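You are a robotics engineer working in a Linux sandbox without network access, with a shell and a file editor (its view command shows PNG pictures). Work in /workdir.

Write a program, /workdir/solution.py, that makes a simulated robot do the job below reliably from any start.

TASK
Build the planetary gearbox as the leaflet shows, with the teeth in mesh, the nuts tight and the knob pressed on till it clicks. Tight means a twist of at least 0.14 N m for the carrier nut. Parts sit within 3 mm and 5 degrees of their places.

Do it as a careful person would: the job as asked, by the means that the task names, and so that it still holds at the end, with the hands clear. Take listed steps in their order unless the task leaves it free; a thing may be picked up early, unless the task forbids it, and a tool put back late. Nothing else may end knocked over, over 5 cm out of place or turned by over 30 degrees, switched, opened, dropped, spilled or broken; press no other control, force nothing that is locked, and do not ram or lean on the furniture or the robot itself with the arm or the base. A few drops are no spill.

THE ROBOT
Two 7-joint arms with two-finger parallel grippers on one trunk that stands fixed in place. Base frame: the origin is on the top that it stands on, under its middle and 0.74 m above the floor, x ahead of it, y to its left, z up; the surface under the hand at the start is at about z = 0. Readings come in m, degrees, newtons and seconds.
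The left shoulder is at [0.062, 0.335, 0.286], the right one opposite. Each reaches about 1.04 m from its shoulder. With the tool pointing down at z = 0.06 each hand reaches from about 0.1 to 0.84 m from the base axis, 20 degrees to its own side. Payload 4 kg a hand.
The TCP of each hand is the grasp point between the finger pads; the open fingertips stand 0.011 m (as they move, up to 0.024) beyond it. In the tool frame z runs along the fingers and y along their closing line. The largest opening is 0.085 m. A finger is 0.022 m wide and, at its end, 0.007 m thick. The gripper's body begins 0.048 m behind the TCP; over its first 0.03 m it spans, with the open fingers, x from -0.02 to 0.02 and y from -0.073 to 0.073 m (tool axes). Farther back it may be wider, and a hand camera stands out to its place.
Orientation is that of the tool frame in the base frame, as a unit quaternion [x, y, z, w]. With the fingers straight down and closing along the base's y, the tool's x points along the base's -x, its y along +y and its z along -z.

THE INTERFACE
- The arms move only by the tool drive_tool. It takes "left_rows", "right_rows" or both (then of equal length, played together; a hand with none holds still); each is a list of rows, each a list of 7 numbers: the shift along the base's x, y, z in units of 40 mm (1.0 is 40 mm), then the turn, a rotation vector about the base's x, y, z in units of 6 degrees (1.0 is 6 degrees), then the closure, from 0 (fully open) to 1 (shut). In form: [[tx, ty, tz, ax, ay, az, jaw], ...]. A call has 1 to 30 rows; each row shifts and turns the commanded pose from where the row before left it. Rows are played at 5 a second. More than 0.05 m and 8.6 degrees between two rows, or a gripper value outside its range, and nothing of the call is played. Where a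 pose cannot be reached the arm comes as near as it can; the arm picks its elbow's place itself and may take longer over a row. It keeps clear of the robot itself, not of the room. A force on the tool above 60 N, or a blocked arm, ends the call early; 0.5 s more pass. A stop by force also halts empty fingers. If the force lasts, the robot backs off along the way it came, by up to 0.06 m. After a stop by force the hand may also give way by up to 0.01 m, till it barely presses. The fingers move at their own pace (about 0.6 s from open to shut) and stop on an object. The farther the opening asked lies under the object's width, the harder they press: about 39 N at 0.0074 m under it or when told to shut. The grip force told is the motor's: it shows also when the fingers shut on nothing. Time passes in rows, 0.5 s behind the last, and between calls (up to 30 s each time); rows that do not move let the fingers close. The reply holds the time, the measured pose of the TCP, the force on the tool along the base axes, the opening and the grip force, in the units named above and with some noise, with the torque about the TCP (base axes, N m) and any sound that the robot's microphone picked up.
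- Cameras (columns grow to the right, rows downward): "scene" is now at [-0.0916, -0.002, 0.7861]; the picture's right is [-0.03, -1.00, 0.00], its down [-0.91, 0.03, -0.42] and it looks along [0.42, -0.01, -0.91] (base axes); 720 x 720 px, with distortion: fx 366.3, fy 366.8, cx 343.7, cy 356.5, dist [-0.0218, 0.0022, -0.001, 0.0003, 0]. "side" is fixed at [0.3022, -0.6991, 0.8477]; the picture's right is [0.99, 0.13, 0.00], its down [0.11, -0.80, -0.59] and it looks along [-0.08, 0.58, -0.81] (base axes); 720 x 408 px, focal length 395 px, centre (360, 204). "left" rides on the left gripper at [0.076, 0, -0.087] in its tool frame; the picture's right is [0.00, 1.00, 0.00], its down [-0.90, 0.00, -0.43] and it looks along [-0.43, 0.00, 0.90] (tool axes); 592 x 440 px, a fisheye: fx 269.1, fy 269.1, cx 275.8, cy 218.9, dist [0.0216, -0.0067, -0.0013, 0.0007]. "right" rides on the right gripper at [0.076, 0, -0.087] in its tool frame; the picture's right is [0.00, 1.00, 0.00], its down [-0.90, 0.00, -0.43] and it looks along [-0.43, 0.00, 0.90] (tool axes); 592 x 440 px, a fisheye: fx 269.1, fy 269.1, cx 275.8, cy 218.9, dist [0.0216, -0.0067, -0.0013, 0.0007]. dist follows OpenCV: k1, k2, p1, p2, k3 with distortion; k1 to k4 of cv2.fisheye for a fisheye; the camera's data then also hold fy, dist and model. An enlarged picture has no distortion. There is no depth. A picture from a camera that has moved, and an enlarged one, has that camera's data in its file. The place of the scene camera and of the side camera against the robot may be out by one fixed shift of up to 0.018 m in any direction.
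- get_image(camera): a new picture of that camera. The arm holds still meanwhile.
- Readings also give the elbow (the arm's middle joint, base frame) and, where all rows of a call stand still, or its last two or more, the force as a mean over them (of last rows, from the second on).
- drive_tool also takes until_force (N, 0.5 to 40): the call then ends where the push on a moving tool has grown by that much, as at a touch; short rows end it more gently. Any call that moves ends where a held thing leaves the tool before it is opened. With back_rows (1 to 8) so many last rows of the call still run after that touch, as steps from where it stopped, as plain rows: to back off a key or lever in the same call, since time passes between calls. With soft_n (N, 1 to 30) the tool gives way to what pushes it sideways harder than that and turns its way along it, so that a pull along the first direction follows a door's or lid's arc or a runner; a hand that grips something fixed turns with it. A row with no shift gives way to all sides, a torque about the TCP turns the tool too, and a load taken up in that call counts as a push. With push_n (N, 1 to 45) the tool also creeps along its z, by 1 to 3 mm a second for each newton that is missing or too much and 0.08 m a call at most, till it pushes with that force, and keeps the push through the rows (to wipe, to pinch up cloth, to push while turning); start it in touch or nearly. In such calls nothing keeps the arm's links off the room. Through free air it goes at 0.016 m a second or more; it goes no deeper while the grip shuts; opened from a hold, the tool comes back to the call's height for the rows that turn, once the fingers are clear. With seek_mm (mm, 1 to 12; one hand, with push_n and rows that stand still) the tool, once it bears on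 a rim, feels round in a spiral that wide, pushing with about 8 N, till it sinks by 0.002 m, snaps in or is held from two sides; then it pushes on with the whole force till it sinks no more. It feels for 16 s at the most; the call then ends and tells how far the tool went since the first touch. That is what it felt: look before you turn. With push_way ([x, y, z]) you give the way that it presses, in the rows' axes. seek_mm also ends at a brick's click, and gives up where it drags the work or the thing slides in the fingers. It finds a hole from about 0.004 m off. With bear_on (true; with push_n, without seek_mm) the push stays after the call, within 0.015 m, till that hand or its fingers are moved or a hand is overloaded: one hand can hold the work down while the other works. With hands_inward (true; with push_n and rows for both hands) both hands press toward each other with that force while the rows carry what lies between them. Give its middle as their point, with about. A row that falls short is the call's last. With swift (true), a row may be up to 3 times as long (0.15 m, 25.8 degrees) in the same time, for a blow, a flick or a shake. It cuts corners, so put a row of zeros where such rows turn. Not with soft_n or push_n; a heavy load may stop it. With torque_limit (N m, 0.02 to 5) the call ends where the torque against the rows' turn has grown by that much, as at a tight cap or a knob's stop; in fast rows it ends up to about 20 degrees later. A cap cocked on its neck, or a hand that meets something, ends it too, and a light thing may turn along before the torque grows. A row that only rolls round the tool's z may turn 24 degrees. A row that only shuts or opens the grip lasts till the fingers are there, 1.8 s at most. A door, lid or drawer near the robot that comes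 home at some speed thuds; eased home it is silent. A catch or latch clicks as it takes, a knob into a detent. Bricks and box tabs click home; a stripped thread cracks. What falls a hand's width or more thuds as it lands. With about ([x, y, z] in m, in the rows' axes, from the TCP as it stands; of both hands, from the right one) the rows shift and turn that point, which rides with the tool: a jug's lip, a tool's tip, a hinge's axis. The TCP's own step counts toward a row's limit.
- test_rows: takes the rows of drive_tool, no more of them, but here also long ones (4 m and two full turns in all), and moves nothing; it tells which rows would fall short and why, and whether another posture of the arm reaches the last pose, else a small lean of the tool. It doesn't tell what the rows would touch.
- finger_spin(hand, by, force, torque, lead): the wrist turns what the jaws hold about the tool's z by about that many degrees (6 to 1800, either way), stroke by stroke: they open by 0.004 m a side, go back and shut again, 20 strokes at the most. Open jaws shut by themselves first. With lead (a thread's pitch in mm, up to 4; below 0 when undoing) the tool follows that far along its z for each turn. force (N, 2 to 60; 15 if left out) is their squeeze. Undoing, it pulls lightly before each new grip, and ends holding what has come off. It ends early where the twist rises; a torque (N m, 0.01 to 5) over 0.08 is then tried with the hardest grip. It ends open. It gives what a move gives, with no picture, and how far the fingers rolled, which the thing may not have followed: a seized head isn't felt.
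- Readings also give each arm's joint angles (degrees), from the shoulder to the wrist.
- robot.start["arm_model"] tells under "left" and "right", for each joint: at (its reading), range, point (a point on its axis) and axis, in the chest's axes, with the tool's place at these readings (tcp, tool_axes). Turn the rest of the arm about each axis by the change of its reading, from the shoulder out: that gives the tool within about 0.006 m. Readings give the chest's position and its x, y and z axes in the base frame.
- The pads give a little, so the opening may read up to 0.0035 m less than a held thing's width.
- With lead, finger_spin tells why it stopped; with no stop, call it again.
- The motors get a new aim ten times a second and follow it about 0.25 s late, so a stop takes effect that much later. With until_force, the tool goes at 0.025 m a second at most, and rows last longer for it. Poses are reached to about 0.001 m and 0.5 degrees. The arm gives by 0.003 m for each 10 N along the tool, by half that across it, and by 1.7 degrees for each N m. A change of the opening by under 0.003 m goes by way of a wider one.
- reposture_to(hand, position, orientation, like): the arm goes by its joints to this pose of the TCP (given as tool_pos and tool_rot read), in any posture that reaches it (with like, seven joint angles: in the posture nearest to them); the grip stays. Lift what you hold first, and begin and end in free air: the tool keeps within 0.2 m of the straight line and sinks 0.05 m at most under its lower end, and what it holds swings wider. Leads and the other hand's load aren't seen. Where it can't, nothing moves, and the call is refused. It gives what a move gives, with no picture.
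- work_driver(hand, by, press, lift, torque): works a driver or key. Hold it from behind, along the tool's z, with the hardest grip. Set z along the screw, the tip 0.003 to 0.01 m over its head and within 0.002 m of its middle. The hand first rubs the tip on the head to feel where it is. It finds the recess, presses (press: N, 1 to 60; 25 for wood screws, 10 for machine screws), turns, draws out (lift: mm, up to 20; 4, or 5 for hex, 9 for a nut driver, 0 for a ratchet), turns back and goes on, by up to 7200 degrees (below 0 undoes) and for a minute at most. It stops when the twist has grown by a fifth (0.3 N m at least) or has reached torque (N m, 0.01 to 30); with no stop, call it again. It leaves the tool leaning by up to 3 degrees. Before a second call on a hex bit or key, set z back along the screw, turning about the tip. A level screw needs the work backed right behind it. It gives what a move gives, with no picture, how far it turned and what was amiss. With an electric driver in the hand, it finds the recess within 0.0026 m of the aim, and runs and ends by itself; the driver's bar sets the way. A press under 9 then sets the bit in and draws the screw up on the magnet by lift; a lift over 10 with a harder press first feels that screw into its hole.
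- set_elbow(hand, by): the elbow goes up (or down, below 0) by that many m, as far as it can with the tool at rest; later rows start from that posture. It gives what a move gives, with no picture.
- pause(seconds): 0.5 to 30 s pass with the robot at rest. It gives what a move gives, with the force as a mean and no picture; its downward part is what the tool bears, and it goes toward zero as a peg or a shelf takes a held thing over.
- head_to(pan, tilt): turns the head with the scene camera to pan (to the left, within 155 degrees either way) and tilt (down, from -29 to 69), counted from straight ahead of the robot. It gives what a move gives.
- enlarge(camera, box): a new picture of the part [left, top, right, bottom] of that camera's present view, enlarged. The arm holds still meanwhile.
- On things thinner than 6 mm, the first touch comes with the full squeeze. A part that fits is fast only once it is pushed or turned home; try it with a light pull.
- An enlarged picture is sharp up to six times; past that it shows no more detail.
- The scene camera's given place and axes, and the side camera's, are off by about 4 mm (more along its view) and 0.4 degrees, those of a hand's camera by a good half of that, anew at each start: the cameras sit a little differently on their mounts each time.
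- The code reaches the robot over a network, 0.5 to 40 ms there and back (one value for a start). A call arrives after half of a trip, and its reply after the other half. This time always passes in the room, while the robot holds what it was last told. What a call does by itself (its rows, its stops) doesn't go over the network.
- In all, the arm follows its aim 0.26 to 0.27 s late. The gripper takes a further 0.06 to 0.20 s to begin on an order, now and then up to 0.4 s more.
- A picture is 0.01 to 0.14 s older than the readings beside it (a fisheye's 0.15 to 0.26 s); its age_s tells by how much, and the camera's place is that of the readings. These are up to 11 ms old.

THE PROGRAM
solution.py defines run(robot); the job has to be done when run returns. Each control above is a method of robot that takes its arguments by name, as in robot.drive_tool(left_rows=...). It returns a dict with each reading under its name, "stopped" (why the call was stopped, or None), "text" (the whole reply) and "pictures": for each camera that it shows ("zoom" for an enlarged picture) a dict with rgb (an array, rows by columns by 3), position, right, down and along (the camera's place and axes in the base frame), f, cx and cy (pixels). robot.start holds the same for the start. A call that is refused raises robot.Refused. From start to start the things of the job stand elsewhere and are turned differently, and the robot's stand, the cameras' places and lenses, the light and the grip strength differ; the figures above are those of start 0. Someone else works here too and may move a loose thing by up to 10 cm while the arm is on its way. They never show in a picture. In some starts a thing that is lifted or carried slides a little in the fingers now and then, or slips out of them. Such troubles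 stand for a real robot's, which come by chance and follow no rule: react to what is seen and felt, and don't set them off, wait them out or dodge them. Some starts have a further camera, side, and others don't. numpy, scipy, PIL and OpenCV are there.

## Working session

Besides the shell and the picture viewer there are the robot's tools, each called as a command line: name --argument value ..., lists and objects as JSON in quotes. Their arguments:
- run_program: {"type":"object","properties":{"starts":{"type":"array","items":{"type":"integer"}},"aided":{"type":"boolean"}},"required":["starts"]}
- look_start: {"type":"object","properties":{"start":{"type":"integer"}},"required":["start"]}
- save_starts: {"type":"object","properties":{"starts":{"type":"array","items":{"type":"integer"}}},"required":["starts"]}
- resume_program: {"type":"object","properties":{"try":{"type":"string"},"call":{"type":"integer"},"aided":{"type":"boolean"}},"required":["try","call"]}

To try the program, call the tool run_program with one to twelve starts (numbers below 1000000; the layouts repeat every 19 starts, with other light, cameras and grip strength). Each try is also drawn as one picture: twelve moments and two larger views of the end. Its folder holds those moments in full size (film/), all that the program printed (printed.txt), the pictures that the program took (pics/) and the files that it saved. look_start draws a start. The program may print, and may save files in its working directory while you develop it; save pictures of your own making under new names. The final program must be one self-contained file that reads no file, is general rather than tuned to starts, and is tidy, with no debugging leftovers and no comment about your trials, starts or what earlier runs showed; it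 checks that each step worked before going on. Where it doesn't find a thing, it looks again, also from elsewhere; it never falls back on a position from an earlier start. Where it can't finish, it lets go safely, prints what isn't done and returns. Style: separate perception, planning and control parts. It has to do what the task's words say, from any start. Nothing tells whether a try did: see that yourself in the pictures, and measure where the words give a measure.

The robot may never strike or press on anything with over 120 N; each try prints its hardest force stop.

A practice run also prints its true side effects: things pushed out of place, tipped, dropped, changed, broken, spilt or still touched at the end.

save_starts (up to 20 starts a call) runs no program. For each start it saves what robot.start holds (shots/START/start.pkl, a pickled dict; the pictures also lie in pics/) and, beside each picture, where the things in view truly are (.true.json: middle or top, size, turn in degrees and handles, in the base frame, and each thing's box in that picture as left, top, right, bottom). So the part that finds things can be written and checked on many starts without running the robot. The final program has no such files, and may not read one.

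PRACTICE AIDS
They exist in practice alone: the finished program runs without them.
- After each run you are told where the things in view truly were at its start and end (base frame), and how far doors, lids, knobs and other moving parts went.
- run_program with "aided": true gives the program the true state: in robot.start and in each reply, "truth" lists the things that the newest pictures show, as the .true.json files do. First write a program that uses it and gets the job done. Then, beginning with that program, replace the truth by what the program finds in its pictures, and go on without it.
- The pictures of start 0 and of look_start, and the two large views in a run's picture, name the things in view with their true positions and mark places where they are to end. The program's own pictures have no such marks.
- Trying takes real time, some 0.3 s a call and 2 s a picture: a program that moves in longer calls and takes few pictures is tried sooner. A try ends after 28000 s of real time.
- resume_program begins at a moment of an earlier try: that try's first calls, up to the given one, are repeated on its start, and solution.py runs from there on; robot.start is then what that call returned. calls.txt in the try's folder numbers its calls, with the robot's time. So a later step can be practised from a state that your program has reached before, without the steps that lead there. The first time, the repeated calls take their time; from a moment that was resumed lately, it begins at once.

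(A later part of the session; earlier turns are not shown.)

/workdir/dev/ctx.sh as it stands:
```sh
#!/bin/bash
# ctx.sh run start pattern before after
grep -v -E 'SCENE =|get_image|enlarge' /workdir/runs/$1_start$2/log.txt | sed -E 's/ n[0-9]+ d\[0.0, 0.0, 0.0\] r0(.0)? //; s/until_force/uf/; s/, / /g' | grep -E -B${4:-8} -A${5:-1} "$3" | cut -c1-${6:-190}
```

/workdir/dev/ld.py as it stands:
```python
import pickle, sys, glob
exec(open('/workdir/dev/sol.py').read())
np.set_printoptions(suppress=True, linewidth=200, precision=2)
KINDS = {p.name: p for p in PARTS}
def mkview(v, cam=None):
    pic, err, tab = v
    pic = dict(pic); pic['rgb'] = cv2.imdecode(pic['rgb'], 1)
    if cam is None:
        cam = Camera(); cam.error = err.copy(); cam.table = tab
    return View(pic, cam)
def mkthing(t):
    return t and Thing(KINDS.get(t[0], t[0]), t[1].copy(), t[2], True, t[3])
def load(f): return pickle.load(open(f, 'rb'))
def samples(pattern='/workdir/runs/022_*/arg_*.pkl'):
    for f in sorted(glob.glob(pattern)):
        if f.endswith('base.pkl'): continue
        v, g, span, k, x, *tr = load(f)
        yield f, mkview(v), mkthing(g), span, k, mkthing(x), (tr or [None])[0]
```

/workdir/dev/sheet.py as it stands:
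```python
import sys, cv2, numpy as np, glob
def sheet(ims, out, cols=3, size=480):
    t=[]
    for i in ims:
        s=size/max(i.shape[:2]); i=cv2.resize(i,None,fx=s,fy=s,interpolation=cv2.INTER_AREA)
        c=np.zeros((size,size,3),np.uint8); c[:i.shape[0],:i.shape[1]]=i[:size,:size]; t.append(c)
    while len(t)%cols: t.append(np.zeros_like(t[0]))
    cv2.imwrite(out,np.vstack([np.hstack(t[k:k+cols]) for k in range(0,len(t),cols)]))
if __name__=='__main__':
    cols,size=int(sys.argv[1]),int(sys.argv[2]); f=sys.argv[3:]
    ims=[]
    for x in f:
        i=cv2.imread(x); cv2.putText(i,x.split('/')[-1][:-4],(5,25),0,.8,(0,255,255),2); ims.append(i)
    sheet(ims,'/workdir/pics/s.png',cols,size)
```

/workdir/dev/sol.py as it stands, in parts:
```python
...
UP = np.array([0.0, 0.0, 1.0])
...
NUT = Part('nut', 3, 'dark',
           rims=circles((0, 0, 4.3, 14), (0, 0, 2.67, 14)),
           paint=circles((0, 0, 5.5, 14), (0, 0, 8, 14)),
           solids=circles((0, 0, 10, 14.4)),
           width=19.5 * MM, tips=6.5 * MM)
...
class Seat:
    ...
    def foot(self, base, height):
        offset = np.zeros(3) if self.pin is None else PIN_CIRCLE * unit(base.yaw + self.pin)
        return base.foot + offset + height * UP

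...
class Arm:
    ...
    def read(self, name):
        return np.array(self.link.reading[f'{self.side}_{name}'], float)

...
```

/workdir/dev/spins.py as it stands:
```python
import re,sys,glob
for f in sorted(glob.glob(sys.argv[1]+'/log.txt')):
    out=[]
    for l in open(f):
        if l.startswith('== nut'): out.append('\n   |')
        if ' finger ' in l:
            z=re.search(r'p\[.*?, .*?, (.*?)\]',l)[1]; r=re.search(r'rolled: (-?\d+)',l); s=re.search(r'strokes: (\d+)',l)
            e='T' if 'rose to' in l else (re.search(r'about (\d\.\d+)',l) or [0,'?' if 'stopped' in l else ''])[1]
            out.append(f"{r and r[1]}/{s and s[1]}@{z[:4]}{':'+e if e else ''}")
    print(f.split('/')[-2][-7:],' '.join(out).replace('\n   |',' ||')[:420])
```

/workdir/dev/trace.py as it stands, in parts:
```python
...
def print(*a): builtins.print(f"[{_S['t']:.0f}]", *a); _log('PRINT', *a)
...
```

```bash
cd /workdir; cat > dev/t_seat.py <<'E'
exec(open('/workdir/dev/ld.py').read())
for d in sorted(glob.glob(sys.argv[1])):
    out=[]; last=None
    for f,v,g,span,k,x,tr in samples(d+'/arg_*.pkl'):
        if span!=.003 or g.kind is NUT and not x: continue
        if not x: out.append(g.kind.name[:2]+':None'); continue
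        a=(g.foot-v.origin)*[1,1,0]; a/=np.linalg.norm(a); e=x.foot-g.foot
        z=(tr['foot_top_z'][0]-g.foot[2])*1000 if tr else np.nan
        out.append(f"{g.kind.name[:2]} {e@a*1000:.1f}/{e@np.cross(UP,a)*1000:.1f}"+(f"^{e[2]*1000:.0f}" if e[2]>.001 else '')+(f"(z{z:.0f})" if abs(z)>1.4 else ''))
    print(d[-2:],' '.join(out)[:400])
E
python3 dev/t_seat.py 'runs/025_*'; grep -h "cam" runs/025_start54/log.txt | grep BASE | cut -c1-200
```

```text
38 ri -0.2/0.2 be 0.1/-0.2 be -0.6/0.0 be -0.4/-0.2 be -0.4/-0.4 su 0.0/0.3 pl 0.2/-0.1 pl 0.2/-0.2 pl 0.0/-0.3 ca -0.4/0.3 nu -2.0/0.1^8(z5) nu -0.2/-0.0 nu -0.2/-0.5^6(z5) nu 0.3/-0.5 nu 0.3/-0.1^4(z5) nu -0.4/-0.1 be -0.5/-0.1 kn 0.1/-0.0
39 ri -0.1/-0.1 be 0.2/0.0 be -0.4/-0.2 be -0.3/0.1 be -0.2/-0.0 su -0.2/0.4 pl -0.0/0.1 pl 0.1/-0.0 pl -0.6/0.0 ca -0.5/0.7 nu -1.2/0.2^6(z5) nu -0.3/0.1 nu 1.1/0.1^2(z5) nu -0.4/0.1 nu 1.5/-0.2^2(z5) nu 0.0/-0.0 be -0.8/0.3 kn 0.6/0.1
42 ri -1.3/-0.2 be 0.1/-0.3 be -0.2/0.1 be 0.2/-0.1 be -0.3/-0.4 su -0.2/0.3 pl -0.5/-0.2 pl 0.1/0.5 pl 0.0/-0.1 ca -0.9/-0.0 nu 1.2/0.3^2(z5) nu -0.3/0.2 nu -0.8/0.1 nu -0.8/0.1 nu 0.8/1.0 nu -0.4/0.3 nu -0.9/0.2
43 ri -0.2/-0.4 be -0.3/-0.0 be -0.1/0.0 be -0.4/0.0 be 0.0/-0.4 su -0.1/0.1 pl -0.3/0.5 pl -0.2/-0.3 pl 0.1/-0.1 ca -0.7/0.1 nu 0.4/0.1^4(z5) nu -0.1/0.1 nu 0.3/-0.1^4(z5) nu -0.3/0.0 nu -1.1/-0.2^6(z5) nu -0.6/-0.2 be -0.5/-0.2 kn 0.1/0.1
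44 ri -0.1/0.2 be 0.1/-0.1 be -0.1/-0.2 be 0.3/-0.4 be 0.1/-0.2 su -0.4/-0.2 pl 0.3/-0.1 pl -0.2/0.2 pl 0.0/0.3 ca -0.0/-0.1 nu -3.2/0.1^10(z5) nu -0.3/0.1 nu -0.3/-0.7^6(z5) nu 0.5/-0.6 nu -1.7/-0.3^8(z5) nu -0.2/-0.2 be 0.1/-0.2 kn -0.3/0.2
45 ri -0.7/-0.6 be 0.2/-0.1 be -0.1/-0.1 be -0.4/0.4 be 0.1/-0.1 su -0.5/-0.2 pl -0.0/-0.1 pl -0.4/-0.8 pl 0.2/1.1 ca -0.3/-0.2 nu -1.8/-0.0^8(z5) nu -0.3/-0.0 nu -2.3/0.4^8(z5) nu -0.5/0.3 nu -0.9/0.1^6(z5) nu -0.3/0.2 be 0.4/0.1 kn -1.0/0.7
47 ri -0.1/0.1 be -0.0/0.4 be -0.5/-0.1 be -0.0/0.1 be -0.4/-0.2 su -0.1/0.1 pl 0.1/0.4 pl -0.0/-0.3 pl -0.5/0.2 ca -0.6/0.3 nu 0.4/0.2^4(z5) nu -0.1/0.2 nu 2.2/-0.0(z5) nu -0.2/-0.1 nu -1.1/-0.2^6(z5) nu -0.3/-0.1 be 0.0/-0.6 kn 0.1/-0.1
48 ri 0.2/-0.1 be 0.0/0.2 be -0.2/0.4 be 0.2/0.2 be -0.4/-0.4 su 0.2/-0.5 pl -0.5/0.1 pl -0.0/0.1 pl 0.1/0.8^6(z3) pl -0.6/0.5^8(z3) pl -0.6/0.5^8(z3) pl -1.3/-0.6^10(z4)
51 ri -0.3/-0.0 be 0.1/-0.1 be 0.1/0.2 be -0.0/-0.3 be 0.1/-0.2 su -0.1/-0.1 pl 0.4/-0.4 pl 0.1/0.1 pl -0.0/-0.1 ca -0.4/-0.5 nu -0.5/0.1^6(z5) nu -0.1/0.2 nu 0.0/0.2 nu -0.9/0.0^6(z5) nu -0.4/-0.0 nu -1.0/-0.4^6(z5) nu -0.3/-0.3 be 0.1/0.6 kn -0.1/-0.1
52 ri -0.1/-0.8 be 0.2/-0.0 be -0.1/-0.1 be 0.0/-0.4 be 0.0/0.0 su -0.4/0.1 pl -0.2/0.1 pl 0.3/0.5 pl 0.6/0.4 ca -0.2/-0.4 nu -0.7/-0.1^6(z5) nu -0.2/-0.1 nu 0.4/0.2^4(z5) nu 0.6/-0.2 nu -2.8/0.1^10(z5) nu -0.1/0.0 be -0.2/0.1 kn 0.3/0.0
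54 ri -0.2/-0.4 be -0.2/0.2 be -0.3/-0.3 be 0.2/-0.1 be -0.2/0.1 su 0.5/-0.7 pl -0.8/-0.3 pl -0.3/0.4^4 pl -0.4/0.3^4 pl -0.3/0.9
55 ri -0.0/-0.8 be 0.3/-0.1 be -0.4/-0.0 be -0.4/0.4 be -0.0/-0.1 su 0.1/-0.5 pl -0.0/-0.5 pl -0.8/0.2 pl -0.2/-0.4 ca -0.8/0.1 nu 0.5/0.0^4(z5) nu 0.2/0.1 nu 0.9/-0.1^2(z5) nu -0.4/-0.2 nu -1.1/-0.3^6(z5) nu -0.1/-0.1
  BASE 3 ((8, 4, 2, 1.5),) ([179.19, -3.26], 4.38, 'moved', [-2.14, 3.27], -0.03) ('cam', [-0.41, 1.75, 4.21, 2.26, -4.47, -1.51])
  BASE 3 ((8, 4, 2, 1.5),) ([179.57, -3.52], 4.25, 'moved', [-0.97, -1.76], -0.04) ('cam', [-0.29, -0.12, -2.05, 1.57, -3.65, -1.38])
```

```bash
cd /workdir; grep -E 'BASE 1|^== [a-z]' runs/025_start54/log.txt | sed -n '/sun gear/,/pin 3/p' | cut -c1-80 | uniq | head -30; ls runs/025_start54/fit_03*; python3 dev/sheet.py 3 600 runs/025_start54/fit_0319* runs/025_start54/fit_0286* runs/025_start54/fit_04[0-3]*planet* 2>&1 | tail -1
```

```text
== sun gear on its bearing t331.8
  BASE 1 () ([179.09, -3.46], 4.33, 'moved', [-0.61, 0.14], 0.08) 
  BASE 1 () ([178.96, -3.44], 4.36, 'moved', [-0.12, 0.02], 0.02) 
== planet gear on pin 1 t371.2
  BASE 1 () ([178.74, -3.23], 4.34, 'moved', [-0.22, 0.21], -0.02) 
  BASE 1 () ([178.7, -3.38], 4.35, 'moved', [-0.05, -0.15], 0.01) 
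== planet gear on pin 2 t414.4
  BASE 1 () ([179.21, -2.62], 4.36, 'moved', [0.51, 0.76], 0.01) 
  BASE 1 () ([179.22, -2.61], 4.31, 'moved', [0.01, 0.01], -0.04) 
== planet gear on pin 2 t499.2
  BASE 1 () ([179.21, -2.89], 4.36, 'moved', [-0.01, -0.28], 0.05) 
  BASE 1 () ([179.18, -2.62], 4.37, 'moved', [-0.03, 0.26], 0.01) 
== planet gear on pin 2 t556.9
  BASE 1 () ([179.1, -2.76], 4.33, 'moved', [-0.08, -0.14], -0.05) 
== planet gear on pin 2 t593.9
  BASE 1 () ([177.87, -2.82], 4.93, 'moved', [-1.23, -0.06], 0.61) 
  BASE 1 () ([178.12, -3.04], 4.92, 'moved', [0.25, -0.22], -0.01) 
== planet gear on pin 3 t678.6
runs/025_start54/fit_0319_planet.jpg
runs/025_start54/fit_0325_planet.jpg
runs/025_start54/fit_0335_planet.jpg
runs/025_start54/fit_0356_planet.jpg
runs/025_start54/fit_0362_planet.jpg
runs/025_start54/fit_0372_planet.jpg
runs/025_start54/fit_0388_planet.jpg
runs/025_start54/fit_0398_planet.jpg
```

View /workdir/pics/s.png

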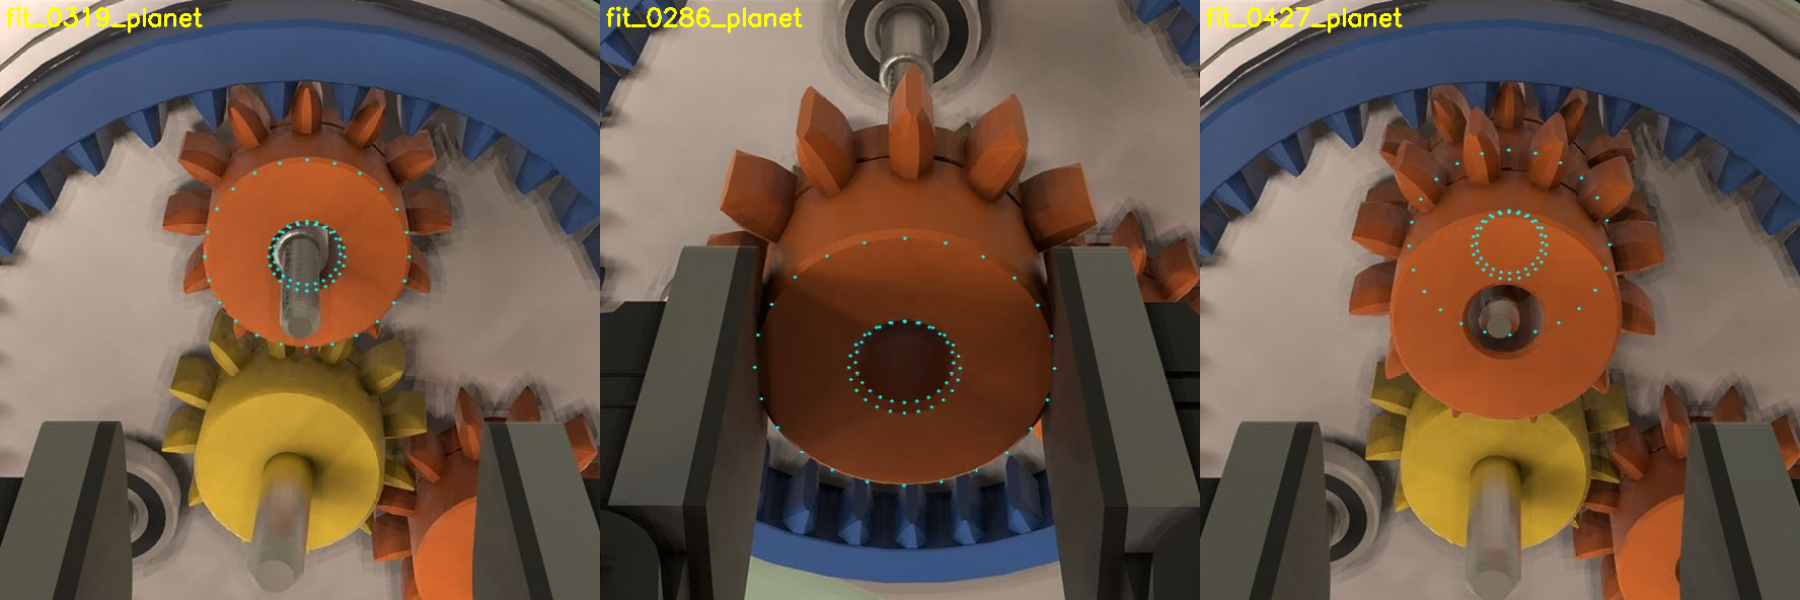

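```bash
cd /workdir
R=runs/025_start; ls ${R}42/fit_04* ${R}42/fit_05* | tr '\n' ' ' | sed 's/runs.025_start42.//g'; ls ${R}55/fit_006* ${R}48/fit_01[6-9]*  | tr '\n' ' '; ls ${R}55/pics | sed -n '9,60p' | grep png | tr '\n' ' '
```

```text
fit_0408_nut_FAIL.jpg fit_0416_nut.jpg fit_0427_nut.jpg fit_0439_nut.jpg fit_0456_nut.jpg fit_0466_nut.jpg fit_0475_nut.jpg fit_0488_nut.jpg fit_0496_nut.jpg fit_0506_nut.jpg fit_0518_nut.jpg fit_0529_nut.jpg fit_0539_nut.jpg fit_0567_nut.jpg fit_0576_nut.jpg fit_0593_nut.jpg runs/025_start48/fit_0166_bearing.jpg runs/025_start48/fit_0176_bearing.jpg runs/025_start48/fit_0185_bearing.jpg runs/025_start48/fit_0194_bearing.jpg runs/025_start55/fit_0064_bearing.jpg 002_scene.png 008_left.png 010_right.png 012_scene.png 014_scene.png 016_scene.png 020_zoom.png 024_zoom.png 028_zoom.png 033_zoom.png 043_zoom.png 045_zoom.png 054_zoom.png 056_zoom.png 058_scene.png 063_zoom.png 072_scene.png 078_zoom.png 088_zoom.png 090_zoom.png 098_zoom.png 1000_scene.png 1003_right.png 1005_scene.png 100_zoom.png 1010_left.png 
```

```bash
cd /workdir; ls; wc -l src/*.py
```

```text
dev
pics
runs
shots
solution.py
src
start0
  210 src/a_kit.py
  542 src/b_vision.py
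  367 src/c_plan.py
  180 src/d_control.py
  382 src/e_job.py
 1681 total
```

```bash
cd /workdir; cat src/a_kit.py
```

```text
"""Builds the planetary gearbox that the leaflet shows.

The file runs from the kit's measures over perception and planning to control.
Lengths are in m and angles in degrees, in the base frame unless said otherwise.
"""
import re
from contextlib import contextmanager, suppress
from dataclasses import dataclass, field
from functools import cache, cached_property, partial
from itertools import islice

import cv2
import numpy as np
from scipy.ndimage import gaussian_filter1d
from scipy.optimize import least_squares
from scipy.sparse.csgraph import dijkstra
from scipy.spatial.transform import Rotation

MM = 0.001
UP = np.array([0.0, 0.0, 1.0])


class Setback(Exception):
    """A step went wrong in a way that another attempt may mend."""


# ======================================================================
# Geometry
# ======================================================================

def unit(angle):
    """The level unit vector with this heading."""
    a = np.radians(angle)
    return np.stack([np.cos(a), np.sin(a), np.zeros_like(a)], -1)


def heading_of(vector):
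    return np.degrees(np.arctan2(vector[..., 1], vector[..., 0]))


def nearest(angle, to, period=360):
    """The angle, shifted by whole periods to lie nearest to another."""
    return to + (angle - to + period / 2) % period - period / 2


def spin(axis, angle):
    """Rotation matrices about a unit axis."""
    x, y, z = axis
    k = np.array([[0, -z, y], [z, 0, -x], [-y, x, 0]])
    a = np.radians(angle)[..., None, None]
    return np.eye(3) + np.sin(a) * k + (1 - np.cos(a)) * (k @ k)


def rotation_between(first, second):
    """The rotation vector, in degrees, that takes one set of axes to another."""
    return Rotation.from_matrix(second @ np.swapaxes(first, -1, -2)).as_rotvec(degrees=True)


def level_distance(a, b):
    return np.linalg.norm(np.asarray(a)[..., :2] - np.asarray(b)[..., :2], axis=-1)


# ======================================================================
# The kit
# ======================================================================

PLATE_HALF, PLATE_TOP, PLATE_BEVEL = 76 * MM, 14 * MM, 1.4 * MM
PIN_CIRCLE = 36 * MM
PIN_ANGLES = (0, 120, 240)
RACK_HALF, RACK_PITCH, PEG_TOP = (110 * MM, 20 * MM), 44 * MM, 12 * MM


def circles(*rows):
    """Level circles (x, y, radius, z), from mm."""
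    return np.array(rows, float) * MM


def around(distance, radius, z, count=3):
    """Rows for circles() that stand evenly round the axis."""
    return [(*distance * unit(a)[:2], radius, z) for a in np.arange(count) * 360 / count]


@dataclass(frozen=True, eq=False)
class Part:
    """A part of the kit, upright, with the origin in the middle of its foot."""
    name: str
    count: int
    colour: str
    rims: np.ndarray      # circular edges that show from above
    paint: np.ndarray     # circles that lie on faces of its colour
    solids: np.ndarray    # upright cylinders that make up its bulk, by their top circles
    width: float          # between the pads
    tips: float           # height of the fingertips over its foot
    ledge: float = 0.0    # height that the fingers have to stay above
    offset: float = 0.0   # from its axis to the TCP, along the closing line
    period: float = 0.0   # turn after which it looks the same, if it isn't round
    twist: float = 0.0    # turn to and fro that helps it onto its seat

    @property
    def radius(self):
        return (np.hypot(self.solids[:, 0], self.solids[:, 1]) + self.solids[:, 2]).max()


RING = Part('ring gear', 1, 'blue',
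            rims=circles((0, 0, 65.75, 14.5), (0, 0, 57.5, 15)),
            paint=circles((0, 0, 62, 15)),
            solids=circles(*around(58.5, 7.5, 15, 40)),
            width=14.8 * MM, tips=6 * MM, offset=58.5 * MM)
BEARING = Part('bearing', 5, 'dark',
               rims=circles((0, 0, 6.29, 7), (0, 0, 9.07, 7)),
               paint=circles((0, 0, 7.7, 7)),
               solids=circles((0, 0, 11, 7)),
               width=22 * MM, tips=2 * MM)
SUN = Part('sun gear', 1, 'yellow',
           rims=circles((0, 0, 13.45, 22), (0, 0, 2.55, 48)),
           paint=circles((0, 0, 11.5, 22), (0, 0, 9, 22)),
           solids=circles((0, 0, 20.5, 11), (0, 0, 14, 22), (0, 0, 4, 48)),
           width=28 * MM, tips=13.5 * MM, ledge=11 * MM)
PLANET = Part('planet gear', 3, 'orange',
              rims=circles((0, 0, 13.66, 22), (0, 0, 5.07, 22), (0, 0, 4.5, 21.2)),
              paint=circles((0, 0, 12, 22), (0, 0, 7, 22)),
              solids=circles((0, 0, 20.5, 11), (0, 0, 14, 22)),
              width=28 * MM, tips=14.5 * MM, ledge=11 * MM, twist=14)
CARRIER = Part('carrier', 1, 'green',
               rims=circles((0, 0, 14.9, 10.4), (0, 0, 11.9, 11), (0, 0, 11.25, 9.4), *around(36, 2.8, 7)),
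               paint=circles((0, 0, 13.4, 11), *around(36, 5.5, 7), *around(23, 4, 7)),
               solids=circles((0, 0, 15, 11), *around(22, 8, 7), *around(36, 8.3, 7)),
               width=59.5 * MM, tips=1.5 * MM, offset=14.6 * MM, period=120, twist=1.2)
NUT = Part('nut', 3, 'dark',
           rims=circles((0, 0, 4.3, 14), (0, 0, 2.67, 14)),
           paint=circles((0, 0, 5.5, 14), (0, 0, 8, 14)),
           solids=circles((0, 0, 10, 14.4)),
           width=19.5 * MM, tips=6.5 * MM)
KNOB = Part('knob', 1, 'red',
            rims=circles((0, 0, 15.85, 15.5), (0, 0, 12.9, 17.7)),
            paint=circles((0, 0, 14, 17), (0, 0, 8, 18)),
            solids=circles((0, 0, 18, 11), (0, 0, 16, 18)),
            width=32 * MM, tips=10 * MM, ledge=8.5 * MM)
PARTS = (RING, BEARING, SUN, PLANET, CARRIER, NUT, KNOB)

BASE_SOLIDS = circles(*[(x, y, 11, 14) for x in np.linspace(-67, 67, 11) for y in np.linspace(-67, 67, 11)],
                      *around(68.7, 2.5, 18, 90), (0, 0, 4, 22), *around(36, 4, 60))
RACK_SOLIDS = circles(*[(x, 0, 22, 6) for x in np.linspace(-92, 92, 11)],
                      *[(x, 0, 6, 21) for x in np.arange(-2, 3) * 44])


@dataclass(frozen=True, eq=False)
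class Seat:
    """Where a part belongs on the base. Heights are those of its foot."""
    name: str
    part: Part
    pin: object           # the pin's angle on the base, or None for the middle
    entry: float          # where it meets the top of what it goes onto
    release: float        # how far the fingers can guide it
    height: float         # where it ends
    lines: tuple          # headings of the closing line, from the pin's, that keep the fingers clear

    def foot(self, base, height):
        offset = np.zeros(3) if self.pin is None else PIN_CIRCLE * unit(base.yaw + self.pin)
        return base.foot + offset + height * UP

    def holds(self, thing, base, over=2.6 * MM):
        """Whether a part is on this seat, and at most so far over its final height."""
        return level_distance(thing.foot, self.foot(base, 0)) < 1.6 * MM and thing.foot[2] < self.height + over


def on_pins(name, part, entry, release, height):
    return [Seat(f'{name} on pin {k + 1}', part, pin, entry * MM, release * MM, height * MM, (90,))
            for k, pin in enumerate(PIN_ANGLES)]


def in_middle(name, part, entry, release, height, line=90):
    return [Seat(name, part, None, entry * MM, release * MM, height * MM, tuple(line + pin for pin in PIN_ANGLES))]


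LEAFLET = (in_middle('ring gear in the rim', RING, 18, 14, 14, line=60)
           + in_middle('bearing on the stub', BEARING, 22, 15.5, 15)
           + on_pins('bearing', BEARING, 60, 28.5, 15)
           + in_middle('sun gear on its bearing', SUN, 22, 15.5, 15)
           + on_pins('planet gear', PLANET, 60, 15.5, 15)
           + in_middle('carrier on the pins', CARRIER, 60, 39.5, 39, line=0)
           + on_pins('nut', NUT, 60, 51.5, 46)
           + in_middle('bearing in the carrier', BEARING, 63, 49, 44.5)
           + in_middle('knob on the shaft', KNOB, 63, 52, 52))


@dataclass(eq=False)
class Thing:
    """Something seen on the table: a part, the base or the rack."""
    kind: object                  # a Part, 'base' or 'rack'
    foot: np.ndarray
    yaw: float = 0.0
    exact: bool = False           # measured close up
    lean: np.ndarray = field(default_factory=lambda: np.eye(3))
    doubt: int = 0                # grows when it isn't found where it should be

    def place(self, points):
        """Points of its own frame in the base frame."""
        return self.foot + points @ (self.lean @ spin(UP, np.float64(self.yaw))).T

    def solids(self):
        """Its bulk as upright cylinders (x, y, radius, top)."""
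        if self.kind is CARRIER and not self.exact:
            own = circles((0, 0, 45, 11))
        elif isinstance(self.kind, Part):
            own = self.kind.solids
        else:
            own = BASE_SOLIDS if self.kind == 'base' else RACK_SOLIDS
        tops = self.place(own[:, [0, 1, 3]])
        return np.column_stack([tops[:, :2], own[:, 2], tops[:, 2]])
```

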